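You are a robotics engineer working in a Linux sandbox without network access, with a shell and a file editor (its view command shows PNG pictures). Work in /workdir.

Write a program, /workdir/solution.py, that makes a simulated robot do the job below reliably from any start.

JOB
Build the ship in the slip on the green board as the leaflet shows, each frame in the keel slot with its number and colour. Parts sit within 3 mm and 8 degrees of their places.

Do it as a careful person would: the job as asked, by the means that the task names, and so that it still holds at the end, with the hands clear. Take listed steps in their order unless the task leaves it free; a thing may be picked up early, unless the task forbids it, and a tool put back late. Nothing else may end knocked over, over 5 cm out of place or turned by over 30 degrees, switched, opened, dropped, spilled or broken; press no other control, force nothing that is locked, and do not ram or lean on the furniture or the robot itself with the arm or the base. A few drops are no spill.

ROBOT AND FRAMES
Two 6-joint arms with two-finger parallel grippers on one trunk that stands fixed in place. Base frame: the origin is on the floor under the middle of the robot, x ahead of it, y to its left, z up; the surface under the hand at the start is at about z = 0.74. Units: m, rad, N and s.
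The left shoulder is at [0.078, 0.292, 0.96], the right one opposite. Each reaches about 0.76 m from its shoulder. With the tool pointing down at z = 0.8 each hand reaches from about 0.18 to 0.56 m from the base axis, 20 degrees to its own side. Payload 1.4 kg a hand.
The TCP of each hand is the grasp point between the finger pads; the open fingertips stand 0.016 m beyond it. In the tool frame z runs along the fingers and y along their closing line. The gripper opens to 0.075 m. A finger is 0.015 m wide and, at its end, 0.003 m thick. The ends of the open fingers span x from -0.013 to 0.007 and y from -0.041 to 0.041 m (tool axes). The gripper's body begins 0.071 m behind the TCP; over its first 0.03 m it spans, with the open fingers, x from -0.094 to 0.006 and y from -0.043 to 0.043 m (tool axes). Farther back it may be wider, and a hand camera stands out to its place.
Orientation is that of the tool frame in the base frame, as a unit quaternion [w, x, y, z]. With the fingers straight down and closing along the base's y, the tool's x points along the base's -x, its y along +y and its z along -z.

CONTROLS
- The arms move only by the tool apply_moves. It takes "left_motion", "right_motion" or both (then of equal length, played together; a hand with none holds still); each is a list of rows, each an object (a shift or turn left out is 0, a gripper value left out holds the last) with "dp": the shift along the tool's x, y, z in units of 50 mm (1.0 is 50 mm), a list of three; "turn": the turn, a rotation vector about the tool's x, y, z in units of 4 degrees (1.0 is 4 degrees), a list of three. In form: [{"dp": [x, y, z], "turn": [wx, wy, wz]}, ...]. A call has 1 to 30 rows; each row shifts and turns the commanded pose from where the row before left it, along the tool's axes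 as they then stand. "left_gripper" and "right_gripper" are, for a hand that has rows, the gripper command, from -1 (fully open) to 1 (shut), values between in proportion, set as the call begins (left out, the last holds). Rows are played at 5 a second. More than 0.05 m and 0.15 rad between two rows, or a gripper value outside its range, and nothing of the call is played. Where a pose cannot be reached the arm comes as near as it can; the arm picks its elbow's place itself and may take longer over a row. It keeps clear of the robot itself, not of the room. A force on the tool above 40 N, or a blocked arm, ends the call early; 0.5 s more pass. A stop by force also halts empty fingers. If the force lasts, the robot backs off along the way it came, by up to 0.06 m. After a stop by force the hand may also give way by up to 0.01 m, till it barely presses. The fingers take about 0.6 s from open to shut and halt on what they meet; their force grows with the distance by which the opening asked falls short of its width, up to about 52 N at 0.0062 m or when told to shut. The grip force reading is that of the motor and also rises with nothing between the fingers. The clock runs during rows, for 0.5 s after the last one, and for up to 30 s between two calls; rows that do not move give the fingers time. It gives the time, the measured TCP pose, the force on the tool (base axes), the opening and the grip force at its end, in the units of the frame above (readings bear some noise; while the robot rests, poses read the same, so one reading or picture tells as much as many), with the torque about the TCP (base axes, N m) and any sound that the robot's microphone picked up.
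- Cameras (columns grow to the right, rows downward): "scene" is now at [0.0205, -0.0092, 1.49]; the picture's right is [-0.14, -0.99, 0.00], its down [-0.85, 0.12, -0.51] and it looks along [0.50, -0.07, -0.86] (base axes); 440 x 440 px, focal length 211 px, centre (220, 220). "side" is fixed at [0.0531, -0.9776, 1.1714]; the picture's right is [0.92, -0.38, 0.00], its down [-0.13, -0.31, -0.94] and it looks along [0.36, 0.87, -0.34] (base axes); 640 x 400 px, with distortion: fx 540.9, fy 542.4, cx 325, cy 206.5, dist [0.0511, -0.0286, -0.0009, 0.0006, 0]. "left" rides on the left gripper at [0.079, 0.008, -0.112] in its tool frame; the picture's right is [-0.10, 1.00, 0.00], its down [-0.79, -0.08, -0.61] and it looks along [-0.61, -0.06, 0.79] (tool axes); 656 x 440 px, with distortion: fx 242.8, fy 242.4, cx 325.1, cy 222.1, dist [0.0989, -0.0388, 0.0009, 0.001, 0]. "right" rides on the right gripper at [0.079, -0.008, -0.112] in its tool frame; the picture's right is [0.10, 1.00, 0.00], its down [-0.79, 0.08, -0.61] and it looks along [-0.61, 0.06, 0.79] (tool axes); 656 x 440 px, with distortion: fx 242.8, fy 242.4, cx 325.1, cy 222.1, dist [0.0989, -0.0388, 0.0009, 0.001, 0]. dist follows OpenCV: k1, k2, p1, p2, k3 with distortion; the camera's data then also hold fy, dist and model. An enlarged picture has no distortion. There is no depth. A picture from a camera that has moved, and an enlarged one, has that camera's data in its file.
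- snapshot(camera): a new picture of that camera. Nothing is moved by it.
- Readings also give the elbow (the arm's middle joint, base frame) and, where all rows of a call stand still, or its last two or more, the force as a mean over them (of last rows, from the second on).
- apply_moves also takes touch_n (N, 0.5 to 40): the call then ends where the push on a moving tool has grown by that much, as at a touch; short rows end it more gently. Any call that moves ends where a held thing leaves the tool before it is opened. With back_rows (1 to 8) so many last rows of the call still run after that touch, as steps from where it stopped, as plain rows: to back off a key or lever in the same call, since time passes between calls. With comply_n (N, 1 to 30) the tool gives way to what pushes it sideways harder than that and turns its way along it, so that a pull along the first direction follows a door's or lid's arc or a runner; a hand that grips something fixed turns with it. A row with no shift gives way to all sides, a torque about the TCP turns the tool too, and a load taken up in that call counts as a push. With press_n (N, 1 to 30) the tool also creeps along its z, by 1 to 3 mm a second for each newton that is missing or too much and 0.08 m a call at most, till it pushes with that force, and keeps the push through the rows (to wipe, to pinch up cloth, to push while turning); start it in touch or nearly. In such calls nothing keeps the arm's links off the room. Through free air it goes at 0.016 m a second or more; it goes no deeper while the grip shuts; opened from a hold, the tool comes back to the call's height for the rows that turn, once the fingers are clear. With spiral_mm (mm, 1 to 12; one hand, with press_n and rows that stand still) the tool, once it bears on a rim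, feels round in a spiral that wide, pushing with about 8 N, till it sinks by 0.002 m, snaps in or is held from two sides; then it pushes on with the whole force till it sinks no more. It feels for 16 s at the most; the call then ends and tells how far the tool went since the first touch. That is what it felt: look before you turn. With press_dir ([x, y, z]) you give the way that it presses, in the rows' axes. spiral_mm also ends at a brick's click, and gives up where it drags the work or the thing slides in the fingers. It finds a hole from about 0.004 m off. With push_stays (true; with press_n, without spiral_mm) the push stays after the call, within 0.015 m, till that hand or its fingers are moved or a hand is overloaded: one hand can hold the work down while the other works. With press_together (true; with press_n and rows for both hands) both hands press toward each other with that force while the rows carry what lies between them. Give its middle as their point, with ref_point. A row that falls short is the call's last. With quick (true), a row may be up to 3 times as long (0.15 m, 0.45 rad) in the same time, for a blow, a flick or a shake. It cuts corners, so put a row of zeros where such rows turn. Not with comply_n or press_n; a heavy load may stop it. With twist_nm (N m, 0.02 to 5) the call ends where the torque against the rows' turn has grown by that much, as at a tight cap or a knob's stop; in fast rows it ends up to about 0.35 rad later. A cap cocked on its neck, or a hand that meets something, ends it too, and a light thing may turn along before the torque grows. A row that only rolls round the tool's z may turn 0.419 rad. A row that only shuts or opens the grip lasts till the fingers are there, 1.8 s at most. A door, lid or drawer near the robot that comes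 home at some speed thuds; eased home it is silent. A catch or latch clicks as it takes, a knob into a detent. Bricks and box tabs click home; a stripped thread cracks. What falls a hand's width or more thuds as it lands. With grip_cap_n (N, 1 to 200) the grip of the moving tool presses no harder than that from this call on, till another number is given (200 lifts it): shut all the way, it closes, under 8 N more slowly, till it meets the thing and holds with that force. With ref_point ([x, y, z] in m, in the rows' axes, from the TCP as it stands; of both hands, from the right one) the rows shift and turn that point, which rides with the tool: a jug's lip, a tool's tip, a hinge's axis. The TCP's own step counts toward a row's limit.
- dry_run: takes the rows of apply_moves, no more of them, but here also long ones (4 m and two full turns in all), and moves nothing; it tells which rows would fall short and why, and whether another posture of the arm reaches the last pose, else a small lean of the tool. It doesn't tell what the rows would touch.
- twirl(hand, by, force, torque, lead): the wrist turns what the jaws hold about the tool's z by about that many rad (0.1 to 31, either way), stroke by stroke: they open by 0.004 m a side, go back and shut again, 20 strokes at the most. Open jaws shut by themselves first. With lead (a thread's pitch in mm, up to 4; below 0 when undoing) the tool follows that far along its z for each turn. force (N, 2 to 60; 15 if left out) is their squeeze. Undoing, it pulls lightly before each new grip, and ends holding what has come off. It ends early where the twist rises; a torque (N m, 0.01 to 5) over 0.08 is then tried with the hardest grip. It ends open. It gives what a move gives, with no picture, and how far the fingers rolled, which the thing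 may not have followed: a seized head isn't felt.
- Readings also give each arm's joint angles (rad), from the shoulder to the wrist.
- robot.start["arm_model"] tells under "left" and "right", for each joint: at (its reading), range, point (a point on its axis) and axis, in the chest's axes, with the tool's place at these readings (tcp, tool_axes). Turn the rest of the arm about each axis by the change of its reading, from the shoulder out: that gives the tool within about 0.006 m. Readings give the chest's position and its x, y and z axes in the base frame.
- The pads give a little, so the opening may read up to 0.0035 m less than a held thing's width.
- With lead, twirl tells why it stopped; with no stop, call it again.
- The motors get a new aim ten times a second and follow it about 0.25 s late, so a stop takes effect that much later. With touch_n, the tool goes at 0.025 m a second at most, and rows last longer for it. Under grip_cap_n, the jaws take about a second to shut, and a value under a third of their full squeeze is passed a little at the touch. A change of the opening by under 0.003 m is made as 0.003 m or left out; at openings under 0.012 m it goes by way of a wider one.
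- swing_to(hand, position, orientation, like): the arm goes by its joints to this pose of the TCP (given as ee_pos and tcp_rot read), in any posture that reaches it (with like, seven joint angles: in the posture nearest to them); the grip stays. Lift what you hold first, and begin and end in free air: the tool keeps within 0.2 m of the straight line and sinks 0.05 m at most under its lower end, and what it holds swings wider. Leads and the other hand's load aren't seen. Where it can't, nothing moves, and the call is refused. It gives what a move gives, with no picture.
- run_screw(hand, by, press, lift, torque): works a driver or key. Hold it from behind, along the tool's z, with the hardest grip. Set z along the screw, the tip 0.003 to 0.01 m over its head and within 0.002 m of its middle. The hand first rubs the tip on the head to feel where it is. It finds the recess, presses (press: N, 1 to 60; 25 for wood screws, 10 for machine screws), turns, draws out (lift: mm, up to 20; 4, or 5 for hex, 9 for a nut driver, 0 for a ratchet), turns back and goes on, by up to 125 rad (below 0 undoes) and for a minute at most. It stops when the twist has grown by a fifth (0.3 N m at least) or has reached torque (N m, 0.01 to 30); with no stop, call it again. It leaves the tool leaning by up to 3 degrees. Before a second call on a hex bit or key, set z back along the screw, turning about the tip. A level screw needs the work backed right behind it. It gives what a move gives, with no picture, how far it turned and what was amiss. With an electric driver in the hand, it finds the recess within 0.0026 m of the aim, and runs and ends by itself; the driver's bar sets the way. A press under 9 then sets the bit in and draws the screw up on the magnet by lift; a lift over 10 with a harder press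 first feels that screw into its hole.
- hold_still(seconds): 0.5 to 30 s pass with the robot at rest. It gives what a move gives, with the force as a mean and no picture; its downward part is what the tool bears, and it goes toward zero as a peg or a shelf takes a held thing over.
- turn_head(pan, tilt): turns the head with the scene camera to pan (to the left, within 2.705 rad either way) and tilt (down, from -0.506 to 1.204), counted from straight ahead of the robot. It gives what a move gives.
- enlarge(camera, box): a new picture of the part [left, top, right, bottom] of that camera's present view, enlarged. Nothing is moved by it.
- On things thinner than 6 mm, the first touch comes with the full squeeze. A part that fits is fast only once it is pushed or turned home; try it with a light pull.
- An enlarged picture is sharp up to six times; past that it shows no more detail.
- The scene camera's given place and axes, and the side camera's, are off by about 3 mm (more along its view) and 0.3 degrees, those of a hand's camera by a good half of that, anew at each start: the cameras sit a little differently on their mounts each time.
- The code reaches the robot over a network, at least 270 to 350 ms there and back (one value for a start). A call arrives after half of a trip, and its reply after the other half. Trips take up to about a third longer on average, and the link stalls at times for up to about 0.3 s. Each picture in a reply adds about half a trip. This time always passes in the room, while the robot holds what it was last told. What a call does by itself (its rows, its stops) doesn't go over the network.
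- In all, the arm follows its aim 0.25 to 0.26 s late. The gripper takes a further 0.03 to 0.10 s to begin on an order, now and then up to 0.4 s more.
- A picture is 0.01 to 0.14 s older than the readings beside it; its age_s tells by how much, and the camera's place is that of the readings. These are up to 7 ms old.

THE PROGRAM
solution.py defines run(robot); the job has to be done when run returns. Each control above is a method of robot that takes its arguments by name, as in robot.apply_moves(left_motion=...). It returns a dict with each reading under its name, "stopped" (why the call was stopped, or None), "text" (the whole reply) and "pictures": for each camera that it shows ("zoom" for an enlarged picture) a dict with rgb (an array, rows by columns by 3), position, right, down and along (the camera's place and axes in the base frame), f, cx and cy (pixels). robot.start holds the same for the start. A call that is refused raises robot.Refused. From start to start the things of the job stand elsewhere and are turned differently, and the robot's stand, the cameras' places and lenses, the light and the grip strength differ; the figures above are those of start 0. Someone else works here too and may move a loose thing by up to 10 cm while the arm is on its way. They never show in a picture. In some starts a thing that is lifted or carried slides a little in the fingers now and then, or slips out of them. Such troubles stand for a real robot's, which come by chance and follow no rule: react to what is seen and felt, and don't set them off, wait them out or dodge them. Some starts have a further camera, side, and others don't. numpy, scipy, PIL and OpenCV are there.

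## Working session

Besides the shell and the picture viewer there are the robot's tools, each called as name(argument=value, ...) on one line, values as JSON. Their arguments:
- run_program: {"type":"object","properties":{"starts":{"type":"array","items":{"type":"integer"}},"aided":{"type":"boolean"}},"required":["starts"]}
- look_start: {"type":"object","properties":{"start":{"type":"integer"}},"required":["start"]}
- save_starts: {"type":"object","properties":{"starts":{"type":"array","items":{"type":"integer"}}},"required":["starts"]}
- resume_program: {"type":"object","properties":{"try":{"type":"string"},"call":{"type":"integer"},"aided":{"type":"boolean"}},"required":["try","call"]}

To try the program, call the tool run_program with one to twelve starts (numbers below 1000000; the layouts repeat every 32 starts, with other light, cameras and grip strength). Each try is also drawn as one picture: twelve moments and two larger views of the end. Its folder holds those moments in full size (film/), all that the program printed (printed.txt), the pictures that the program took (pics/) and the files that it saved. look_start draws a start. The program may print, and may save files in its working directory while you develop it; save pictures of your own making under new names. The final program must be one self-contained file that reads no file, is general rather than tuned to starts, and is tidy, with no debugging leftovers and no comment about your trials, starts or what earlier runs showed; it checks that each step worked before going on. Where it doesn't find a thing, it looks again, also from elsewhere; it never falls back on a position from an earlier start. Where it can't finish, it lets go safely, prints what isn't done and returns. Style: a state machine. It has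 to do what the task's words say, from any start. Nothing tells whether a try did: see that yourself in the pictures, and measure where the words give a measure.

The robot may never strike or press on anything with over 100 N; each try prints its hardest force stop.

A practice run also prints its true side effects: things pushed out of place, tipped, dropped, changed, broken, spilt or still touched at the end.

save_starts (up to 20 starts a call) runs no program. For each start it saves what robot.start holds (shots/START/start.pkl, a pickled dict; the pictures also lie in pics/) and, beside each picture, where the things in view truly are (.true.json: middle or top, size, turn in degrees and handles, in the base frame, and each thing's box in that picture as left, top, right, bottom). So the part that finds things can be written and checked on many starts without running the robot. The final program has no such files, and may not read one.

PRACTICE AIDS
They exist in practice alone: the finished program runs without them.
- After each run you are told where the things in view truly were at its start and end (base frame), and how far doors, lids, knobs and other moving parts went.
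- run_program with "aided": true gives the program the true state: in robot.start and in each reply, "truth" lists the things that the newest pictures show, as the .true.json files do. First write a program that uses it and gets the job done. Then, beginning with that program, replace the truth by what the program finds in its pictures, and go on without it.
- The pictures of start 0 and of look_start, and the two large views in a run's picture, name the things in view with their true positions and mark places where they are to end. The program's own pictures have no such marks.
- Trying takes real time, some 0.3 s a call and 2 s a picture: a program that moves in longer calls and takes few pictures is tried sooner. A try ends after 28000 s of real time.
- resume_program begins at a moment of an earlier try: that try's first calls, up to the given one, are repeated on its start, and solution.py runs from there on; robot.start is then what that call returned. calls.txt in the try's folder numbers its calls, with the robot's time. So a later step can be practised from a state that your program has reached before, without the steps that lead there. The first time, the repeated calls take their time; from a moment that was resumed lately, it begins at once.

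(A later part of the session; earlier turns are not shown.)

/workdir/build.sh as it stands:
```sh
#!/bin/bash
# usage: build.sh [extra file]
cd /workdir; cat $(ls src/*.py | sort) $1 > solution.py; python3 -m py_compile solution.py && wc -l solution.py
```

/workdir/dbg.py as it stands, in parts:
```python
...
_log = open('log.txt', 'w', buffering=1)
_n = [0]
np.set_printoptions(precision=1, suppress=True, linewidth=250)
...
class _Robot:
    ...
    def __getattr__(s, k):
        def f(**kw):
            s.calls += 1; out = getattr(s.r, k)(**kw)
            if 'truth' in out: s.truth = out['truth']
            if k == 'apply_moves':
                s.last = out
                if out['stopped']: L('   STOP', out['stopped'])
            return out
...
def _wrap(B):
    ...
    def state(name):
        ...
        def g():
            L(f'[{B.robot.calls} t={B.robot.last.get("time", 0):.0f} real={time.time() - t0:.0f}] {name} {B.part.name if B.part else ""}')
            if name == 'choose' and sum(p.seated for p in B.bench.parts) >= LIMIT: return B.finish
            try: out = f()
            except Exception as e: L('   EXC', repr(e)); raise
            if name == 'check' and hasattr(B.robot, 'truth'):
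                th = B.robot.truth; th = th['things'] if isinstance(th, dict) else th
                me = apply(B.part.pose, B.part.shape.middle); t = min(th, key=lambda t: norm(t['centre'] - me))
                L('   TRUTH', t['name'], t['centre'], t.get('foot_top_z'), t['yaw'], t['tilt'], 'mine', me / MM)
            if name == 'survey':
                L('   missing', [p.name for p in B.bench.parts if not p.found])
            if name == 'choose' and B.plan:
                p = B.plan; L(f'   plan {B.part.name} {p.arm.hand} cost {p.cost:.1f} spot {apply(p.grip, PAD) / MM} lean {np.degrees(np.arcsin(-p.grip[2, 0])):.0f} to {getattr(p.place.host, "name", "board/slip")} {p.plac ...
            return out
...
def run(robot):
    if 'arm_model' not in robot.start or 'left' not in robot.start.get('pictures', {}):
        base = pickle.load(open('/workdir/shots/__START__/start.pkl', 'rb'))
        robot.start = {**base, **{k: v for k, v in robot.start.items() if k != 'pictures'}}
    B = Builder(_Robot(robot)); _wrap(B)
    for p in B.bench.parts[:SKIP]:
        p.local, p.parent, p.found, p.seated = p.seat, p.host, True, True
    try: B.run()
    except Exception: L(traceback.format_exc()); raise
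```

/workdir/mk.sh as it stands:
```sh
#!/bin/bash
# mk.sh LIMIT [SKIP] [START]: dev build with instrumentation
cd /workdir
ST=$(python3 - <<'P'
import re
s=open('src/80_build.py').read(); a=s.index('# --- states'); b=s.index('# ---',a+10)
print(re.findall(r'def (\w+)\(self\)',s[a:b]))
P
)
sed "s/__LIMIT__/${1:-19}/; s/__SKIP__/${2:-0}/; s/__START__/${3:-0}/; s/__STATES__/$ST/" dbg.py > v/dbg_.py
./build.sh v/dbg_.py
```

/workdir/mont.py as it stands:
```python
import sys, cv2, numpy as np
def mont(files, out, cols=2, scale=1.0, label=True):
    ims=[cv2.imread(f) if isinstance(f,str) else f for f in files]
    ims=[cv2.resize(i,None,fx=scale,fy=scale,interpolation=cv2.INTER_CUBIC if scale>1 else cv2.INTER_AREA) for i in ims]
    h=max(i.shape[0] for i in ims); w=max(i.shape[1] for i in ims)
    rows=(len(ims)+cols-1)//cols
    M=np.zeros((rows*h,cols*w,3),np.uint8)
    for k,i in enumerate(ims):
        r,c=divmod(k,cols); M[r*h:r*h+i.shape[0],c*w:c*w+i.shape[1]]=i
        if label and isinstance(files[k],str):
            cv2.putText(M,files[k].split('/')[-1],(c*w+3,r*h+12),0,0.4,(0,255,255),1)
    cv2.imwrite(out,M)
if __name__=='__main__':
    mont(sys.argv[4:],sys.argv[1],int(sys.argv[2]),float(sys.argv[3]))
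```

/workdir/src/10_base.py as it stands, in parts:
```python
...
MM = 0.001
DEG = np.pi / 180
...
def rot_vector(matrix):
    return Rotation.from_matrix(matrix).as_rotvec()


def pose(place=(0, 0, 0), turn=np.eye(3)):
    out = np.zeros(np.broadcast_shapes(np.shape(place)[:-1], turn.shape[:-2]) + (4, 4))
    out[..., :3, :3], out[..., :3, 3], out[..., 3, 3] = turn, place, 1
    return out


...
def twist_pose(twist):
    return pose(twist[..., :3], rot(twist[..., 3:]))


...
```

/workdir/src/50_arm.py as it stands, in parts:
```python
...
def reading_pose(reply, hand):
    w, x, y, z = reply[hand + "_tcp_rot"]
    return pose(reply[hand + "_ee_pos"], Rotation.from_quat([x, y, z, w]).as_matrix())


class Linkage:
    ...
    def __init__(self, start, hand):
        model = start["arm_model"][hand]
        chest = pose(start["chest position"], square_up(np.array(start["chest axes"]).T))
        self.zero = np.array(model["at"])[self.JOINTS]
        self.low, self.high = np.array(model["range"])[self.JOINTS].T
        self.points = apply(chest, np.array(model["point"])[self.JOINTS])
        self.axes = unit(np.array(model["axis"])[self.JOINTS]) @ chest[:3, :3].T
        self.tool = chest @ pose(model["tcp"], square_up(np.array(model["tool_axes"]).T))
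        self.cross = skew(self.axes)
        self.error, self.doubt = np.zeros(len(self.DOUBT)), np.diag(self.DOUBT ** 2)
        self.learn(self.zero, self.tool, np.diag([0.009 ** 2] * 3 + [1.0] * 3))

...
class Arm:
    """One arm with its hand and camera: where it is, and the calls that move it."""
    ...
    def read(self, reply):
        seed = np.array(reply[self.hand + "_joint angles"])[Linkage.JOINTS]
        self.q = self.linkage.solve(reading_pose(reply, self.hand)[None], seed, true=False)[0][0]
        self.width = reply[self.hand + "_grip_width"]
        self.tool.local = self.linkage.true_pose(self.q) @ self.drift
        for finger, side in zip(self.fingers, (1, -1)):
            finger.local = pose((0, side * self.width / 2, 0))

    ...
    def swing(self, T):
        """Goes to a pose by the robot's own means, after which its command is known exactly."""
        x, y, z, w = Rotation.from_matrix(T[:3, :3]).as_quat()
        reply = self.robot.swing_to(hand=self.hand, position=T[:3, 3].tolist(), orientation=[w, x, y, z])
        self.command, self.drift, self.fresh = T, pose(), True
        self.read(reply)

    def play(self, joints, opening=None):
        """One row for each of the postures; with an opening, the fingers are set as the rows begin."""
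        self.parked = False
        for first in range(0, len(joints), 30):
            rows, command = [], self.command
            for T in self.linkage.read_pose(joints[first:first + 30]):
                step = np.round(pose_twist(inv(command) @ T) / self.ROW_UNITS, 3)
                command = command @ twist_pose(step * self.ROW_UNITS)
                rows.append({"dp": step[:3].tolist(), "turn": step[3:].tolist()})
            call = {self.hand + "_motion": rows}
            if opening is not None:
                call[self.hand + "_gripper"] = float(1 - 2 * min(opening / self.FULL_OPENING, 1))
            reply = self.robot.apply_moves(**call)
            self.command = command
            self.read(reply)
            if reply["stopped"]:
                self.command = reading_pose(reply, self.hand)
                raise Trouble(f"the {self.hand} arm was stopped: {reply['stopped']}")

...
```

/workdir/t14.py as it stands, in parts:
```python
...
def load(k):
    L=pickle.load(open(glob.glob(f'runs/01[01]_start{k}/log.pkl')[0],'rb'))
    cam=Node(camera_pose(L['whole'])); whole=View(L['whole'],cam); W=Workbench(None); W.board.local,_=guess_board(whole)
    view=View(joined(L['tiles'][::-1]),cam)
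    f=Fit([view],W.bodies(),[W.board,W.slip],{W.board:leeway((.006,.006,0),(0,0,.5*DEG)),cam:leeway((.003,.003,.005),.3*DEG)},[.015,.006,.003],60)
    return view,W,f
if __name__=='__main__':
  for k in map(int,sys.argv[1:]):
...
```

run_program(starts=[0,6])

```text
start 0: the program crashed; ended at 108 s after 53 calls; force stops 0; side effects: none; picture: runs/018_start0/film.png
truly, at the start (base frame, m): plywood keel middle [0.33, -0.096, 0.783], turned -90.0 degrees; number one frame middle [0.37, 0.269, 0.773], turned -90.0 degrees; number two frame middle [0.51, 0.223, 0.773], turned -90.0 degrees; number three frame middle [0.37, 0.177, 0.773], turned -90.0 degrees; number four frame middle [0.51, 0.315, 0.773], turned -90.0 degrees; number five frame middle [0.37, 0.315, 0.773], turned -90.0 degrees; number six frame middle [0.51, 0.177, 0.773], turned -90.0 degrees; number seven frame middle [0.37, 0.223, 0.773], turned -90.0 degrees; number eight frame middle [0.51, 0.269, 0.773], turned -90.0 degrees; number nine frame middle [0.51, 0.131, 0.773], turned -90.0 degrees; aft deck middle [0.57, -0.399, 0.755], turned 16.0 degrees; fore deck middle [0.43, -0.398, 0.755], turned -90.0 degrees; white deckhouse middle [0.275, -0.192, 0.759], turned -112.0 degrees; cargo grating middle [0.391, -0.271, 0.755], turned 133.0 degrees; brass capstan middle [0.452, -0.504, 0.756], turned -150.0 degrees; water cask middle [0.4, 0.13, 0.755], turned 150.0 degrees
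truly, at the end (base frame, m): plywood keel middle [0.47, -0.101, 0.797], turned -90.0 degrees; number one frame middle [0.37, 0.269, 0.773], turned -90.0 degrees; number two frame middle [0.51, 0.223, 0.773], turned -90.0 degrees; number three frame middle [0.37, 0.177, 0.773], turned -90.0 degrees; number four frame middle [0.51, 0.315, 0.773], turned -90.0 degrees; number five frame middle [0.37, 0.315, 0.773], turned -90.0 degrees; number six frame middle [0.51, 0.177, 0.773], turned -90.0 degrees; number seven frame middle [0.37, 0.223, 0.773], turned -90.0 degrees; number eight frame middle [0.51, 0.269, 0.773], turned -90.0 degrees; number nine frame middle [0.51, 0.131, 0.773], turned -90.0 degrees; aft deck middle [0.57, -0.399, 0.755], turned 16.0 degrees; fore deck middle [0.43, -0.398, 0.755], turned -90.0 degrees; white deckhouse middle [0.275, -0.192, 0.759], turned -112.0 degrees; cargo grating middle [0.391, -0.271, 0.755], turned 133.0 degrees; brass capstan middle [0.452, -0.504, 0.756], turned -150.0 degrees; water cask middle [0.4, 0.13, 0.755], turned 150.0 degrees
Traceback (most recent call last):
  File "solution.py", line 1871, in run
    try: B.run()
         ~~~~~^^
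  File "solution.py", line 1504, in run
    state = state()
  File "solution.py", line 1848, in g
    me = apply(B.part.pose, B.part.shape.middle); t = min(th, key=lambda t: norm(t['centre'] - me))
                                                      ~~~^^^^^^^^^^^^^^^^^^^^^^^^^^^^^^^^^^^^^^^^^^
TypeError: 'function' object is not iterable

start 6: the program crashed; ended at 103 s after 48 calls; force stops 0; side effects: none; picture: runs/018_start6/film.png
truly, at the start (base frame, m): plywood keel middle [0.33, -0.046, 0.783], turned -90.0 degrees; number one frame middle [0.37, 0.319, 0.773], turned -90.0 degrees; number two frame middle [0.51, 0.273, 0.773], turned -90.0 degrees; number three frame middle [0.37, 0.227, 0.773], turned -90.0 degrees; number four frame middle [0.51, 0.365, 0.773], turned -90.0 degrees; number five frame middle [0.37, 0.365, 0.773], turned -90.0 degrees; number six frame middle [0.51, 0.227, 0.773], turned -90.0 degrees; number seven frame middle [0.37, 0.273, 0.773], turned -90.0 degrees; number eight frame middle [0.51, 0.319, 0.773], turned -90.0 degrees; number nine frame middle [0.51, 0.181, 0.773], turned -90.0 degrees; aft deck middle [0.591, -0.364, 0.755], turned -35.0 degrees; fore deck middle [0.43, -0.348, 0.755], turned -90.0 degrees; white deckhouse middle [0.271, -0.181, 0.759], turned -96.0 degrees; cargo grating middle [0.267, -0.325, 0.755], turned 175.0 degrees; brass capstan middle [0.372, -0.206, 0.756], turned 124.0 degrees; water cask middle [0.56, -0.093, 0.755], turned -118.0 degrees
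truly, at the end (base frame, m): plywood keel middle [0.47, -0.052, 0.797], turned -90.0 degrees; number one frame middle [0.37, 0.319, 0.773], turned -90.0 degrees; number two frame middle [0.51, 0.273, 0.773], turned -90.0 degrees; number three frame middle [0.37, 0.227, 0.773], turned -90.0 degrees; number four frame middle [0.51, 0.365, 0.773], turned -90.0 degrees; number five frame middle [0.37, 0.365, 0.773], turned -90.0 degrees; number six frame middle [0.51, 0.227, 0.773], turned -90.0 degrees; number seven frame middle [0.37, 0.273, 0.773], turned -90.0 degrees; number eight frame middle [0.51, 0.319, 0.773], turned -90.0 degrees; number nine frame middle [0.51, 0.181, 0.773], turned -90.0 degrees; aft deck middle [0.591, -0.364, 0.755], turned -35.0 degrees; fore deck middle [0.43, -0.348, 0.755], turned -90.0 degrees; white deckhouse middle [0.271, -0.181, 0.759], turned -96.0 degrees; cargo grating middle [0.267, -0.325, 0.755], turned 175.0 degrees; brass capstan middle [0.372, -0.206, 0.756], turned 124.0 degrees; water cask middle [0.56, -0.093, 0.755], turned -118.0 degrees
Traceback (most recent call last):
  File "solution.py", line 1871, in run
    try: B.run()
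         ~~~~~^^
  File "solution.py", line 1504, in run
    state = state()
  File "solution.py", line 1848, in g
    me = apply(B.part.pose, B.part.shape.middle); t = min(th, key=lambda t: norm(t['centre'] - me))
                                                      ~~~^^^^^^^^^^^^^^^^^^^^^^^^^^^^^^^^^^^^^^^^^^
TypeError: 'function' object is not iterable
```

```bash
cd /workdir && sed -i "s/hasattr(B.robot, 'truth')/'truth' in B.robot.__dict__/; s/except Exception: L(traceback.format_exc()); raise/except Exception as e: L(traceback.format_exc()); print('CRASH', repr(e))/" dbg.py && ./mk.sh 19
```

```text
1872 solution.py
```

run_program(starts=[0,6])

```text
start 0: the program ran to its end; ended at 847 s after 391 calls; force stops 0; side effects: ship frame is still touched; picture: runs/019_start0/film.png
truly, at the start (base frame, m): plywood keel middle [0.33, -0.096, 0.783], turned -90.0 degrees; number one frame middle [0.37, 0.269, 0.773], turned -90.0 degrees; number two frame middle [0.51, 0.223, 0.773], turned -90.0 degrees; number three frame middle [0.37, 0.177, 0.773], turned -90.0 degrees; number four frame middle [0.51, 0.315, 0.773], turned -90.0 degrees; number five frame middle [0.37, 0.315, 0.773], turned -90.0 degrees; number six frame middle [0.51, 0.177, 0.773], turned -90.0 degrees; number seven frame middle [0.37, 0.223, 0.773], turned -90.0 degrees; number eight frame middle [0.51, 0.269, 0.773], turned -90.0 degrees; number nine frame middle [0.51, 0.131, 0.773], turned -90.0 degrees; aft deck middle [0.57, -0.399, 0.755], turned 16.0 degrees; fore deck middle [0.43, -0.398, 0.755], turned -90.0 degrees; white deckhouse middle [0.275, -0.192, 0.759], turned -112.0 degrees; cargo grating middle [0.391, -0.271, 0.755], turned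 133.0 degrees; brass capstan middle [0.452, -0.504, 0.756], turned -150.0 degrees; water cask middle [0.4, 0.13, 0.755], turned 150.0 degrees
truly, at the end (base frame, m): plywood keel middle [0.47, -0.101, 0.797], turned -90.0 degrees; number one frame middle [0.47, 0.035, 0.803], turned -90.0 degrees; number two frame middle [0.47, 0.005, 0.803], turned -90.0 degrees; number three frame middle [0.47, -0.025, 0.803], turned -90.0 degrees; number four frame middle [0.47, -0.055, 0.803], turned -90.0 degrees; number five frame middle [0.477, -0.083, 0.852], turned -90.0 degrees; number six frame middle [0.51, 0.177, 0.773], turned -90.0 degrees; number seven frame middle [0.37, 0.223, 0.773], turned -90.0 degrees; number eight frame middle [0.51, 0.269, 0.773], turned -90.0 degrees; number nine frame middle [0.51, 0.131, 0.773], turned -90.0 degrees; aft deck middle [0.57, -0.399, 0.755], turned 16.0 degrees; fore deck middle [0.43, -0.398, 0.755], turned -90.0 degrees; white deckhouse middle [0.275, -0.192, 0.759], turned -112.0 degrees; cargo grating middle [0.391, -0.271, 0.755], turned 133.0 degrees; brass capstan middle [0.452, -0.504, 0.756], turned -150.0 degrees; water cask middle [0.4, 0.13, 0.755], turned 150.0 degrees
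grasp: the fingers shut to 0.0 mm on the frame 4
grasp: the fingers shut to 0.0 mm on the frame 5
fit_in: the frame 5 does not go in
fit_in: the frame 5 does not go in
Not done: frame 5, frame 6, frame 7, frame 8, frame 9, aft deck, fore deck, deckhouse, grating, far cask, near cask, capstan, aft mast, fore mast

start 6: the program ran to its end; ended at 790 s after 363 calls; force stops 0; side effects: none; picture: runs/019_start6/film.png
truly, at the start (base frame, m): plywood keel middle [0.33, -0.046, 0.783], turned -90.0 degrees; number one frame middle [0.37, 0.319, 0.773], turned -90.0 degrees; number two frame middle [0.51, 0.273, 0.773], turned -90.0 degrees; number three frame middle [0.37, 0.227, 0.773], turned -90.0 degrees; number four frame middle [0.51, 0.365, 0.773], turned -90.0 degrees; number five frame middle [0.37, 0.365, 0.773], turned -90.0 degrees; number six frame middle [0.51, 0.227, 0.773], turned -90.0 degrees; number seven frame middle [0.37, 0.273, 0.773], turned -90.0 degrees; number eight frame middle [0.51, 0.319, 0.773], turned -90.0 degrees; number nine frame middle [0.51, 0.181, 0.773], turned -90.0 degrees; aft deck middle [0.591, -0.364, 0.755], turned -35.0 degrees; fore deck middle [0.43, -0.348, 0.755], turned -90.0 degrees; white deckhouse middle [0.271, -0.181, 0.759], turned -96.0 degrees; cargo grating middle [0.267, -0.325, 0.755], turned 175.0 degrees; brass capstan middle [0.372, -0.206, 0.756], turned 124.0 degrees; water cask middle [0.56, -0.093, 0.755], turned -118.0 degrees
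truly, at the end (base frame, m): plywood keel middle [0.471, -0.051, 0.797], turned -90.0 degrees; number one frame middle [0.472, 0.085, 0.803], turned -90.0 degrees; number two frame middle [0.471, 0.055, 0.803], turned -93.0 degrees; number three frame middle [0.471, 0.025, 0.803], turned -90.0 degrees; number four frame middle [0.472, -0.005, 0.803], turned -90.0 degrees; number five frame middle [0.377, 0.365, 0.773], turned -90.0 degrees; number six frame middle [0.51, 0.227, 0.773], turned -90.0 degrees; number seven frame middle [0.37, 0.273, 0.773], turned -90.0 degrees; number eight frame middle [0.51, 0.319, 0.773], turned -90.0 degrees; number nine frame middle [0.51, 0.181, 0.773], turned -90.0 degrees; aft deck middle [0.591, -0.364, 0.755], turned -35.0 degrees; fore deck middle [0.43, -0.348, 0.755], turned -90.0 degrees; white deckhouse middle [0.271, -0.181, 0.759], turned -96.0 degrees; cargo grating middle [0.267, -0.325, 0.755], turned 175.0 degrees; brass capstan middle [0.372, -0.206, 0.756], turned 124.0 degrees; water cask middle [0.56, -0.093, 0.755], turned -118.0 degrees
check: the frame 1 sits 2.2 mm and 0.6 degrees off
fit_in: the frame 1 does not go in
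grasp: the fingers shut to 0.0 mm on the frame 2
grasp: the fingers shut to 0.0 mm on the frame 4
grasp: the fingers shut to 0.0 mm on the frame 4
grasp: the fingers shut to 0.0 mm on the frame 5
grasp: the fingers shut to 0.0 mm on the frame 5
Not done: frame 5, frame 6, frame 7, frame 8, frame 9, aft deck, fore deck, deckhouse, grating, far cask, near cask, capstan, aft mast, fore mast
```

```bash
cd /workdir && ./lg 019_start0 | awk '/plan frame 4/{f=1} f' | cut -c1-175 | head -90
```

```text
 plan frame 4 left cost 1.9 spot [-23. 0. 40.] lean 28 to keel [0. 30. 15.7]
[139 t=294 real=324] approach frame 4
 f054 tool[-0.4 0.1 -1.4][0.3 -0.3 -0.1] lm 0.83/299 | frame 4 0.77/97 [0.3 -0.3 0.][0. -0.5 0.]
[141 t=298 real=327] grasp frame 4
 f055 tool[-0.6 0.1 -0.1][0. 0. -0.] lm 0.83/260 | frame 4 0.68/87 [0.6 -0.2 0.][1.9 -0.2 -0.1]
 EXC Trouble('the fingers shut to 0.0 mm on the frame 4')
[145 t=310 real=337] recover frame 4
[147 t=314 real=341] choose frame 4
 plan frame 4 left cost 1.9 spot [-23. 0. 40.] lean 28 to keel [0. 30. 15.7]
[147 t=314 real=342] approach frame 4
 f056 tool[-0.2 1.8 -0.9][0.2 -0.1 -0.3] lm 0.88/263 | frame 4 0.70/98 [2.3 0.8 0.][-1.4 0.2 0.]
[149 t=316 real=344] grasp frame 4
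 f057 tool[-0.4 -1.8 0.4][0.1 0.1 0.2] lm 0.85/196 | frame 4 0.60/90 [0.5 -0.3 0.][-0.3 1.1 0.1]
 f058 tool[0. -0.1 -0.9][0. -0.2 -0.1] lm 0.88/180 | frame 4 0.72/62 [-1. -0.1 0.2][0. -0.7 -0.1]
[155 t=329 real=355] carry frame 4
 f059 tool[2. 0.9 1.1][0. 0.1 0.4] lm 0.62/278 | keel 0.78/280 [-0.1 0.7 -0.][0. 0.7 0.1] | frame 4 0.59/32 [-0.2 0. -0.][0. 0.1 -0.]
[157 t=335 real=363] fit_in frame 4
 f060 tool[-0.4 -0.7 -0.3][0.1 -0. 0.] lm 0.59/232 | keel 0.78/268 [-0. 0.2 -0.][-0. 1. 0.] | frame 4 0.58/34 [0. -0. 0.][0. -0. -0.]
 gate (50, 50) across 7.8 h [-3.6 -3.6] off [-7.2 -2.9 -3.8][-0.4 -0.4 -0.2] lag [0.3 2.2 -1.3 -0.3 0.1 0.3] aim-tool [5. -1.3 6.] F [1. -1.7 1.5] w 4.0
 f061 tool[-0. -0.5 -0.3][0. -0.1 0.] lm 0.57/242 | keel 0.74/262 [-0. 0.2 -0.1][-0. 0.7 0.] | frame 4 0.62/35 [-0.3 0. 0.1][0. -0.1 -0.]
 gate (50, 50) across 6.7 h [-5.9 -5.9] off [-6.5 1.1 -6.][0.1 0.5 -0.2] lag [0.1 2.6 -1.7 0.1 0.1 0.1] aim-tool [5.4 -3.6 8.] F [-2.7 3.1 0.5] w 4.0
 f062 tool[-0.1 0.3 0.1][-0.1 -0.1 -0.1] lm 0.70/234 | keel 0.78/263 [0. 0.4 0.][0. 2.3 0.] | frame 4 0.59/37 [-0.1 -0. 0.1][-0. -0.1 -0.]
 gate (50, 50) across 5.0 h [-3.8 -3.8] off [-3.9 2.9 -3.9][0.3 -2. 0.4] lag [0. 3. -2.1 0.6 -0.3 -0.1] aim-tool [3.1 -3. 5.9] F [1.6 -3. 3.7] w 4.0
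 f063 tool[0. 0.2 -0.3][-0.1 0.1 0.] lm 0.69/258 | keel 0.79/268 [0.1 0.3 -0.1][0. 2.6 0.] | frame 4 0.58/35 [-0.3 -0. 0.1][-0. -0.1 -0.]
 gate (50, 50) across 6.7 h [-3.6 -3.6] off [-4.9 4.4 -3.8][0.6 0. 0.2] lag [-0.1 3.4 -2.5 1. -0.4 -0.2] aim-tool [4.3 -4.1 5.7] F [1.5 -1.3 3.4] w 4.0
 f064 tool[-0.5 0.1 -0.8][-0. -0.2 0.] lm 0.71/250 | keel 0.79/266 [0. 0.3 -0.2][-0. 3.6 0.] | frame 4 0.51/36 [0.1 -0. 0.][-0. -0. 0.]
 gate (32, 32) across 5.2 h [14.3 14.3] off [-4. 4.1 14.][0.3 -1.7 -0.4] lag [-0.1 3.4 -2.5 1. -0.4 -0.2] aim-tool [3.3 -4. -13.] F [-1.4 -1.3 7.9] w 4.0
 f065 tool[0. 0.3 0.1][0.1 0. 0.] lm 0.71/260 | keel 0.79/268 [0. 0.1 -0.1][0. 3.6 0.] | frame 4 0.59/36 [0.1 -0. 0.][-0. -0.1 0.]
 gate (32, 32) across 4.8 h [14.3 14.3] off [-3.6 4. 14.1][-0. -0.7 -0.5] lag [-0.1 3.4 -2.5 1. -0.4 -0.2] aim-tool [3.3 -3.7 -17.1] F [0.6 -2.1 8.5] w 4.0
 f066 tool[0.7 -0.1 0.5][0. 0. 0.] lm 0.70/270 | keel 0.79/271 [0. 0.3 -0.][-0. 3. 0.] | frame 4 0.65/41 [0.1 -0. 0.1][-0. -0.2 -0.]
 gate (50, 50) across 7.5 h [-3.5 -3.5] off [-3.3 6.6 -3.7][0.9 1. 0.2] lag [0. 3.8 -3. 1.1 -0.6 -0.2] aim-tool [3.8 -4.8 4.2] F [1.9 -2.7 5.1] w 4.0
 f067 tool[-0.2 0.4 0.1][-0.1 0.1 -0.1] lm 0.69/272 | keel 0.80/260 [0. 0.3 -0.][-0. 3.1 0.] | frame 4 0.67/40 [-0.1 -0. 0.1][0. -0.1 -0.]
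 gate (50, 50) across 9.0 h [-3.5 -3.5] off [-5.1 7.3 -3.8][1.2 1. 0.1] lag [0.1 4.2 -3.4 0.9 -0.7 -0.] aim-tool [3.3 -3.9 3.8] F [1.3 -1.9 4.9] w 4.0
 f068 tool[-0.1 -0. -0.2][0.1 -0.1 -0.] lm 0.70/261 | keel 0.79/264 [0. 0.1 -0.1][0. 3. 0.] | frame 4 0.57/35 [-0.2 -0. 0.2][-0. -0.2 0.]
 gate (50, 50) across 6.2 h [-3.4 -3.4] off [-4.3 4.3 -3.7][0.3 0.8 -0.1] lag [0.1 4.4 -3.8 1. -0.5 0.] aim-tool [2.9 -2.9 3.6] F [0.8 -1.2 4.] w 4.0
 f069 tool[0.3 0.3 0.5][-0.1 -0. 0.1] lm 0.70/270 | keel 0.77/277 [0. 0. -0.][-0. 2.9 0.] | frame 4 0.55/34 [0.1 -0. 0.1][-0. -0.1 -0.]
 gate (50, 50) across 4.5 h [-3.7 -3.7] off [-2.6 3.5 -3.8][0.3 0.7 -0.1] lag [0.2 4.8 -4.2 1.3 -0.3 0.1] aim-tool [3. -3. 4.2] F [3.6 -3. 4.] w 4.0
 f070 tool[-1. 0.2 -0.2][-0. 0. -0.1] lm 0.63/216 | keel 0.77/248 [0.1 -0.1 0.][-0. 2.6 0.] | frame 4 0.59/38 [0.3 -0. 0.3][0. -0.5 0.]
 gate (32, 32) across 4.8 h [-7.5 -7.5] off [-1.2 4.6 -7.6][0.6 0.4 -0.1] lag [0.2 4.8 -4.2 1.3 -0.3 0.1] aim-tool [2.3 -3.9 7.9] F [0. 0.6 2.2] w 4.0
 f071 tool[-0.3 0. -0.6][-0. -0.1 -0.] lm 0.63/219 | keel 0.78/243 [0.1 0.1 0.][-0. 2.5 0.] | frame 4 0.62/36 [0.4 -0.1 0.3][-0. -0.6 -0.]
 gate (32, 32) across 4.7 h [-7.5 -7.5] off [-1.1 4.5 -7.5][0.4 0.3 -0.1] lag [0.2 4.8 -4.2 1.3 -0.3 0.1] aim-tool [1.3 -4.2 5.] F [-4.5 5.2 1.1] w 4.0
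 f072 tool[0.3 0.6 1.][0.2 0.2 0.] lm 0.61/243 | keel 0.75/264 [-0. -0. 0.][0. 1.2 0.] | frame 4 0.55/42 [0.2 0. 0.3][0. -0.6 -0.]
 gate (50, 50) across 5.5 h [-15.5 -15.5] off [-1.5 5.2 -15.5][1. 2.4 -0.1] lag [0.2 4.4 -4.6 1.8 -0.4 0.1] aim-tool [2.3 -2.8 8.8] F [1. -1.5 0.5] w 4.0
 f073 tool[0.8 0. 0.1][0.2 -0.1 0.2] lm 0.54/256 | keel 0.73/256 [0.1 0.3 0.][0. -1.2 0.] | frame 4 0.60/38 [0.1 -0. 0.3][-0. -0.6 -0.]
 gate (50, 50) across 3.9 h [-9.8 -9.8] off [-1.6 3.6 -9.7][0.5 3.5 -0.1] lag [0.3 4. -4.9 1.7 -0.2 0.1] aim-tool [1. -1.4 3.5] F [-0.1 0. 0.3] w 4.0
 f074 tool[0.8 -0.8 -0.1][0.2 0.2 0.2] lm 0.52/246 | keel 0.72/273 [0. 0.2 0.][-0. -1. 0.1] | frame 4 0.52/36 [0.2 -0.1 0.3][-0.2 -0.6 0.]
 gate (50, 50) across 4.0 h [-4.1 -4.1] off [-3.8 -1.2 -4.1][0.1 0.4 -0.2] lag [0.2 3.8 -5. 1.6 -0.2 -0.1] aim-tool [1. 0.2 1.4] F [0.2 -0.7 0.] w 4.0
 f075 tool[0.3 -0.1 -0.1][0.1 0. -0.1] lm 0.54/245 | keel 0.70/269 [0. 0.1 0.][-0. -1.1 0.] | frame 4 0.57/36 [0.4 -0. 0.3][-0. -0.6 -0.]
 gate (50, 50) across 1.7 h [-3.3 -3.3] off [-1.8 0.1 -3.3][0.2 0.3 -0.2] lag [0.1 3.8 -5.3 1.8 -0.2 -0.] aim-tool [0.6 0. 1.3] F [0.9 -1.6 0.2] w 4.0
 f076 tool[-1. 0.3 0.3][-0.3 -0.2 -0.1] lm 0.61/220 | keel 0.72/276 [0.1 -0.1 0.1][-0. 1.3 0.] | frame 4 0.54/34 [0.2 -0. 0.3][-0. -0.6 -0.]
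 gate (32, 32) across 1.9 h [4. 4.] off [-1.1 -1.6 4.][-0.1 -2.6 0.] lag [0.1 3.8 -5.3 1.8 -0.2 -0.] aim-tool [-0.1 2. -3.9] F [0.1 0.8 -1.7] w 4.0
 f077 tool[0.7 -0.5 -0.9][-0.2 -0. -0.1] lm 0.61/230 | keel 0.74/270 [0.1 0.3 0.][0. 1.2 0.] | frame 4 0.55/31 [0.4 -0. 0.3][-0. -0.6 -0.]
 gate (32, 32) across 2.0 h [-2.1 -2.1] off [-1.2 -1.6 -2.1][0. -0. 0.3] lag [0.1 3.8 -5.3 1.8 -0.2 -0.] aim-tool [0.6 0.9 -0.3] F [-1.1 -0.4 1.2] w 4.0
 f078 tool[-1. 0.3 -0.2][-0.1 0.1 -0.2] lm 0.55/175 | keel 0.69/223 [0.1 0. 0.1][0. 2.4 -0.] | frame 4 0.47/37 [0.3 -0.1 0.2][-0. -0.3 -0.]
 gate (15, 15) across 1.3 h [1.9 1.9] off [-1.4 0.2 1.9][0.1 -0.8 0.1] lag [0.1 3.8 -5.3 1.8 -0.2 -0.] aim-tool [1.3 0.5 -1.5] F [-3.4 4.4 1.] w 4.0
 f079 tool[0.2 -0.6 0.2][-0. 0.1 0.1] lm 0.50/173 | keel 0.72/206 [0.1 -0. 0.1][0. 2.1 -0.] | frame 4 0.63/50 [0. 0. 0.4][0. -0.6 -0.]
 gate (0, 0) across 1.5 h [0.7 0.7] off [-1.6 0.2 0.7][0. -0.1 0.1] lag [0.1 3.8 -5.3 1.8 -0.2 -0.] aim-tool [1.3 -0.6 -2.8] F [-1.7 0.8 1.4] w 4.0
[197 t=422 real=498] release frame 4
[200 t=428 real=504] check frame 4
 f080 tool[-1.2 0.5 0.5][0.2 0.4 0.2] lm 0.27/248 | frame 4 0.71/96 [0.9 -0.2 0.1][-0.5 -1.8 -0.3]
[201 t=428 real=505] choose frame 4
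 plan frame 5 left cost 3.7 spot [-23. 0. 40.] lean 35 to keel [0. 0. 15.7]
[201 t=428 real=505] approach frame 5
 f081 tool[0.1 -0.8 0.2][0.3 0. -0.1] lm 0.84/581 | frame 5 0.86/93 [0.1 0.2 -0.][0.4 0. 0.]
[203 t=433 real=509] grasp frame 5
 f082 tool[-0.1 0.7 0.8][0. -0. -0.1] lm 0.85/510 | frame 5 0.55/79 [1.6 -0.1 0.][-0.7 3.1 -0.1]
 EXC Trouble('the fingers shut to 0.0 mm on the frame 5')
[207 t=445 real=518] recover frame 5
[209 t=449 real=521] choose frame 5
 plan frame 5 left cost 2.8 spot [-23. 0. 40.] lean 35 to keel [0. 0. 15.7]
[209 t=449 real=522] approach frame 5
 f083 tool[0.1 0.6 0.1][0.1 -0. -0.2] lm 0.82/567 | frame 5 0.71/105 [-1.1 -3.2 -0.1][1.1 -2.7 -0.1]
[211 t=451 real=524] grasp frame 5
 f084 tool[0.1 -1.4 1.][0.2 0. 0.2] lm 0.84/473 | frame 5 0.46/93 [0.4 1.8 0.][2.2 -0.6 -0.1]
 f085 tool[0. 0.1 -0.8][-0.1 0. 0.] lm 0.91/365 | frame 5 0.70/59 [-0.1 -0.4 0.2][-0.2 0.2 -0.1]
[217 t=465 real=534] carry frame 5
 f086 tool[0.8 2. 0.3][-0.2 0. 0.2] lm 0.59/247 | keel 0.78/287 [-0. -0.3 -0.][0. 0.6 -0.] | frame 5 0.54/30 [0.1 0. 0.1][0. -0. -0.1]
[219 t=470 real=542] fit_in frame 5
 f087 tool[0.9 -0.8 -0.2][-0.1 -0.1 0.1] lm 0.59/211 | keel 0.75/275 [-0.1 0. -0.1][-0. 1.2 -0.] | frame 5 0.48/26 [0. 0.1 0.][0. 0. -0.]
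 gate (50, 50) across 11.0 h [-2.8 -2.8] off [-8.2 -7.3 -2.9][0.2 -1.6 0.1] lag [1.1 3.3 -4.1 0.5 0.4 0.6] aim-tool [5.9 3.8 3.7] F [0.4 -1.2 -0.4] w 4.0
 f088 tool[0.6 -1. -0.7][0.2 0. 0.] lm 0.74/227 | keel 0.76/294 [0.1 0. -0.1][0. 2.9 -0.] | frame 5 0.49/27 [0.1 0.1 0.1][0. -0.1 0.]
 gate (50, 50) across 11.7 h [5.4 5.4] off [-6.1 -10.1 5.1][-0.9 -3.3 -0.3] lag [0.7 3.7 -4.5 1. -0.1 0.2] aim-tool [2.6 5.5 -2.4] F [0.3 -1. 2.8] w 4.0
 f089 tool[0.1 0.1 0.7][0. 0. 0.] lm 0.69/234 | keel 0.75/271 [0. -0.2 0.][0. 2.3 0.] | frame 5 0.55/29 [0.1 0. 0.][0. -0. 0.]
 gate (50, 50) across 5.0 h [-1.5 -1.5] off [-3.3 -3.7 -1.6][-0.3 0.4 -0.3] lag [0.3 4.1 -4.9 1.4 -0.1 -0.] aim-tool [2.6 0.5 2.8] F [4.4 -4.8 1.] w 4.0
 f090 tool[-2.1 -0.4 -1.2][0.1 -0.2 -0.1] lm 0.60/222 | keel 0.72/279 [-0. -0. -0.1][0. 0.6 -0.] | frame 5 0.52/32 [0.2 0. -0.][0. -0.3 -0.]
 gate (50, 50) across 1.6 h [-5.1 -5.1] off [-1.5 -0.5 -5.1][0.2 1.8 -0.2] lag [0.1 4.2 -5.3 1.8 -0. -0.1] aim-tool [3.1 -1.4 5.8] F [-4.5 6.2 -0.5] w 4.0
 f091 tool[0.3 0.8 1.2][-0.4 0.2 -0.1] lm 0.48/183 | keel 0.67/268 [0. -0.1 0.2][-0. 0.7 -0.] | frame 5 0.44/31 [-0. 0. 0.][0. 0.1 0.]
 gate (32, 32) across 1.4 h [-3.8 -3.8] off [-1.3 0.3 -3.8][-0.1 1.4 0.2] lag [0.1 4.2 -5.3 1.8 -0. -0.1] aim-tool [0.4 0.5 2.2] F [0.2 0.8 0.1] w 4.0
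 f092 tool[-0.3 0.2 0.5][-0.1 0. -0.2] lm 0.50/165 | keel 0.68/238 [0.1 -0.1 0.2][0. 2.3 -0.] | frame 5 0.39/31 [-0. 0. 0.][-0. 0.1 0.]
 f093 tool[-0.1 -0. -0.][-0. 0.1 -0.] lm 0.51/166 | keel 0.64/255 [-0. -0. 0.][0. 0.1 -0.] | frame 5 0.47/24 [0.8 0.2 -0.2][0.2 -0.1 0.1]
```

```bash
cd /workdir && ./lg 019_start0 | awk '/plan frame 4/{exit} 1' | grep -E 'gate|plan|EXC' | sed 's/off \[.*\] lag/lag/' | cut -c1-130; cd runs/019_start0; python3 ../../mont.py ../../v/a.png 2 0.9 f054.jpg f055.jpg f057.jpg f082.jpg
```

```text
 plan keel right cost 2.0 spot [0. 0. 49.] lean 7 to board/slip [0. 0. 14.]
 plan keel right cost 1.5 spot [0. 0. 49.] lean 14 to board/slip [0. 0. 14.]
 gate (19, 32) across 1.8 h [-0.6 -1.4] lag [-0.2 0.1 0.1 -0.2 -0.3 -0.2] aim-tool [0.5 -0.2 0.4] F [-0.2 -0.4 0.2] w 4.3
 gate (19, 32) across 1.3 h [-0.7 1.1] lag [-0.1 0.1 0.3 -0.5 -0.2 -0.3] aim-tool [0.2 0.3 -0.5] F [0.1 0.2 0.4] w 4.3
 gate (19, 32) across 0.9 h [0.9 0.1] lag [-0.1 0.2 0.1 -0.5 -0.1 -0.] aim-tool [0.1 0.3 -0.1] F [1.7 -0.1 0.] w 4.3
 gate (19, 32) across 1.4 h [-0.6 -0.2] lag [-0. 0.2 0.2 -0.6 -0.1 -0.2] aim-tool [0.1 0.2 0.2] F [0.6 -0.1 0.3] w 4.3
 gate (6, 19) across 1.2 h [3.1 3.8] lag [-0. 0.2 0.2 -0.6 -0.1 -0.2] aim-tool [0.2 -0.2 -3.1] F [0.8 0.3 1.8] w 4.3
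 gate (0, 0) across 0.5 h [-0.6 2.6] lag [-0. 0.2 0.2 -0.6 -0.1 -0.2] aim-tool [0.6 -0.2 -2.6] F [-6.1 -1.3 2.5] w 4.3
 plan frame 1 left cost 2.6 spot [-23. 0. 40.] lean 28 to keel [0. 120. 15.7]
 plan frame 1 left cost 1.9 spot [-23. 0. 40.] lean 28 to keel [0. 120. 15.7]
 gate (50, 50) across 3.1 h [-0.5 -0.5] lag [-0.1 0.1 0.6 -0.6 -0.2 -0.1] aim-tool [-0.5 0.3 0.1] F [-0.3 -0.7 1.8] w 4.3
 gate (50, 50) across 0.3 h [0.2 0.2] lag [-0.1 0.1 0.7 -0.7 -0.1 -0.1] aim-tool [0.1 0.1 -0.2] F [-0.3 0.1 -0.7] w 4.3
 gate (32, 32) across 0.6 h [1. 1.] lag [-0.1 0.1 0.7 -0.7 -0.1 -0.1] aim-tool [-0.3 -1. -0.6] F [0.2 -0.5 0.6] w 4.3
 gate (15, 15) across 0.5 h [1.1 1.1] lag [-0.1 0.1 0.7 -0.7 -0.1 -0.1] aim-tool [0.7 -0.5 -1.3] F [-0.6 -0.8 0.1] w 4.3
 gate (0, 0) across 0.1 h [0.1 0.1] lag [-0.1 0.1 0.7 -0.7 -0.1 -0.1] aim-tool [0.2 -0.7 -2.1] F [1.4 -2. 2.6] w 4.3
 plan frame 2 left cost 2.0 spot [-20. 0. 40.] lean 35 to keel [0. 90. 15.7]
 gate (50, 50) across 4.0 h [-1.2 -1.2] lag [0. 0.9 -0.4 -0. 0.1 -0.1] aim-tool [1. -0.1 0.4] F [-0.5 -0.6 0.4] w 4.0
 gate (50, 50) across 3.0 h [-1.8 -1.8] lag [-0. 1. -0.6 -0.1 0. -0.1] aim-tool [0.9 -0.5 0.6] F [0.5 -0.5 -0.5] w 4.0
 gate (50, 50) across 1.1 h [0.8 0.8] lag [0. 1. -0.6 -0.2 0. -0.1] aim-tool [-0.2 -0.4 -0.2] F [-3.7 3. -0.3] w 4.0
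 gate (50, 50) across 1.8 h [0.5 0.5] lag [0.1 1. -0.5 -0.2 0. 0.] aim-tool [-0.4 -0.3 -0.4] F [0.2 0.5 0.4] w 4.0
 gate (32, 32) across 0.5 h [1.1 1.1] lag [0.1 1. -0.5 -0.2 0. 0.] aim-tool [0.2 -0.6 -1.] F [1.5 -2.4 0.8] w 4.0
 gate (15, 15) across 0.2 h [3. 3.] lag [0.1 1. -0.5 -0.2 0. 0.] aim-tool [0.3 -0.6 -2.6] F [-0.4 0.1 2.3] w 4.0
 gate (15, 15) across 0.6 h [-3.9 -3.9] lag [0.1 1. -0.5 -0.2 0. 0.] aim-tool [1.1 -0. 0.1] F [2.4 -2.5 -0.4] w 4.0
 gate (0, 0) across 0.3 h [0.2 0.2] lag [0.1 1. -0.5 -0.2 0. 0.] aim-tool [0.4 0.5 -2.] F [-1.8 0.7 2.8] w 4.0
 plan frame 3 left cost 2.8 spot [-23. 0. 40.] lean 28 to keel [0. 60. 15.7]
 gate (50, 50) across 4.7 h [-3.8 -3.8] lag [0.4 1.1 -0.5 -0.7 0. 0.1] aim-tool [0.6 0.4 1.5] F [-3.3 2.6 -0.5] w 4.0
 gate (50, 50) across 2.9 h [-4.1 -4.1] lag [0.2 1.1 -0.9 -0.4 0.2 0.2] aim-tool [1.4 0. 1.6] F [0. 0.2 -0.3] w 4.0
 gate (50, 50) across 0.9 h [2. 2.] lag [0.2 1.3 -1.1 -0.4 0.2 0.] aim-tool [0.4 0.1 -0.7] F [0.2 -0.9 -0.2] w 4.0
 gate (50, 50) across 0.6 h [1. 1.] lag [0.2 1.4 -1.1 -0.5 0.1 -0.1] aim-tool [0.2 -0. -0.4] F [0.1 -1. 0.4] w 4.0
 gate (32, 32) across 0.3 h [2.6 2.6] lag [0.2 1.4 -1.1 -0.5 0.1 -0.1] aim-tool [0.7 0.1 -2.6] F [0.5 0.6 1.] w 4.0
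 gate (32, 32) across 0.1 h [-0.8 -0.8] lag [0.2 1.4 -1.1 -0.5 0.1 -0.1] aim-tool [0.7 -0.1 -1.7] F [-3.4 2.2 0.1] w 4.0
 gate (15, 15) across 0.3 h [1.3 1.3] lag [0.2 1.4 -1.1 -0.5 0.1 -0.1] aim-tool [0.4 -0.2 -1.5] F [-0.7 -0.3 1.1] w 4.0
 gate (0, 0) across 0.5 h [0.5 0.5] lag [0.2 1.4 -1.1 -0.5 0.1 -0.1] aim-tool [0.9 -0.9 -2.4] F [-0.8 0.2 -0.2] w 4.0
```

View /workdir/v/a.png

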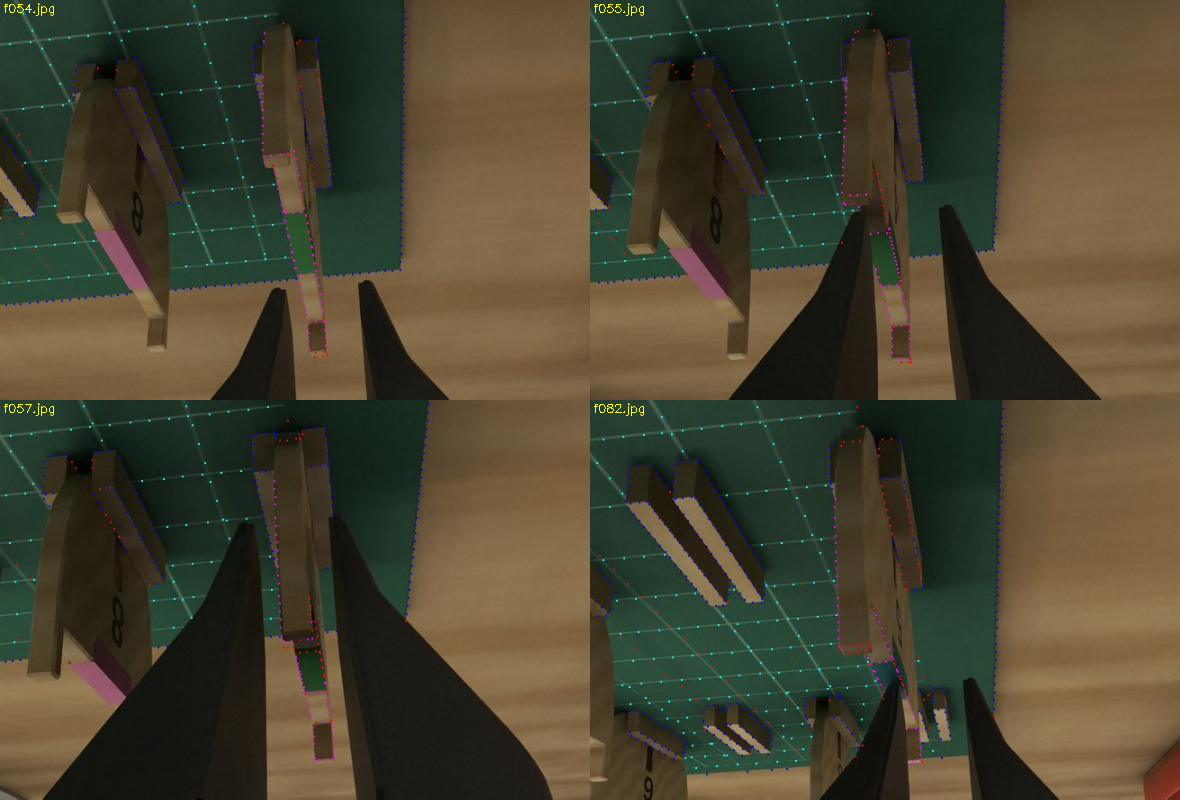

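```bash
cd /workdir && python3 - <<'E'
p='dbg.py'; s=open(p).read()
s=s.replace("            if 'truth' in out:","""            if k != 'enlarge': pickle.dump((s.calls, k, kw, {a: b for a, b in out.items() if a != 'pictures'}), _moves); _moves.flush()
            if 'truth' in out:""").replace("_n = [0]","_n = [0]; _moves = open('moves.pkl', 'wb')")
open(p,'w').write(s)
E
./mk.sh 4
cat > t22.py <<'E'
from dev import *
def moves(run):
    f=open(glob.glob(f'runs/{run}*/moves.pkl')[0],'rb'); out=[]
    try:
        while 1: out.append(pickle.load(f))
    except EOFError: return out
def replay(M,hand,step=lambda t:twist_pose(t)):
    out=[]
    for n,k,kw,r in M:
        if k=='swing_to' and kw['hand']==hand:
            w,x,y,z=kw['orientation']; C=pose(kw['position'],Rotation.from_quat([x,y,z,w]).as_matrix())
        elif hand+'_motion' in kw:
            for row in kw[hand+'_motion']: C=C@step(np.r_[row['dp'],row['turn']]*Arm.ROW_UNITS)
        else: continue
        R=reading_pose(r,hand); out.append((n,len(kw.get(hand+'_motion',[])),kw.get(hand+'_gripper'),(R-C)[:3,3]/MM,rot_vector((R@inv(C))[:3,:3])/DEG,R[:3,3],r['text'].split('\n')[-1][:60]))
    return out
if __name__=='__main__':
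    for o in replay(moves(sys.argv[1]),sys.argv[2]): print(*o[:5],o[5].round(2))
E
```

```text
1873 solution.py
```

run_program(starts=[0])

```text
start 0: the program ran to its end; ended at 637 s after 296 calls; force stops 0; side effects: ship frame is still touched; picture: runs/020_start0/film.png
truly, at the start (base frame, m): plywood keel middle [0.33, -0.096, 0.783], turned -90.0 degrees; number one frame middle [0.37, 0.269, 0.773], turned -90.0 degrees; number two frame middle [0.51, 0.223, 0.773], turned -90.0 degrees; number three frame middle [0.37, 0.177, 0.773], turned -90.0 degrees; number four frame middle [0.51, 0.315, 0.773], turned -90.0 degrees; number five frame middle [0.37, 0.315, 0.773], turned -90.0 degrees; number six frame middle [0.51, 0.177, 0.773], turned -90.0 degrees; number seven frame middle [0.37, 0.223, 0.773], turned -90.0 degrees; number eight frame middle [0.51, 0.269, 0.773], turned -90.0 degrees; number nine frame middle [0.51, 0.131, 0.773], turned -90.0 degrees; aft deck middle [0.57, -0.399, 0.755], turned 16.0 degrees; fore deck middle [0.43, -0.398, 0.755], turned -90.0 degrees; white deckhouse middle [0.275, -0.192, 0.759], turned -112.0 degrees; cargo grating middle [0.391, -0.271, 0.755], turned 133.0 degrees; brass capstan middle [0.452, -0.504, 0.756], turned -150.0 degrees; water cask middle [0.4, 0.13, 0.755], turned 150.0 degrees
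truly, at the end (base frame, m): plywood keel middle [0.469, -0.101, 0.797], turned -90.0 degrees; number one frame middle [0.469, 0.035, 0.803], turned -90.0 degrees; number two frame middle [0.469, 0.005, 0.803], turned -90.0 degrees; number three frame middle [0.469, -0.025, 0.832], turned -90.0 degrees; number four frame middle [0.51, 0.315, 0.773], turned -90.0 degrees; number five frame middle [0.37, 0.315, 0.773], turned -90.0 degrees; number six frame middle [0.51, 0.177, 0.773], turned -90.0 degrees; number seven frame middle [0.37, 0.223, 0.773], turned -90.0 degrees; number eight frame middle [0.51, 0.269, 0.773], turned -90.0 degrees; number nine frame middle [0.51, 0.131, 0.773], turned -90.0 degrees; aft deck middle [0.57, -0.399, 0.755], turned 16.0 degrees; fore deck middle [0.43, -0.398, 0.755], turned -90.0 degrees; white deckhouse middle [0.275, -0.192, 0.759], turned -112.0 degrees; cargo grating middle [0.391, -0.271, 0.755], turned 133.0 degrees; brass capstan middle [0.452, -0.504, 0.756], turned -150.0 degrees; water cask middle [0.4, 0.13, 0.755], turned 150.0 degrees
fit_in: the frame 3 does not go in
fit_in: the frame 3 does not go in
carry: there is no clear way for the left arm
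Not done: frame 3, frame 4, frame 5, frame 6, frame 7, frame 8, frame 9, aft deck, fore deck, deckhouse, grating, far cask, near cask, capstan, aft mast, fore mast
```

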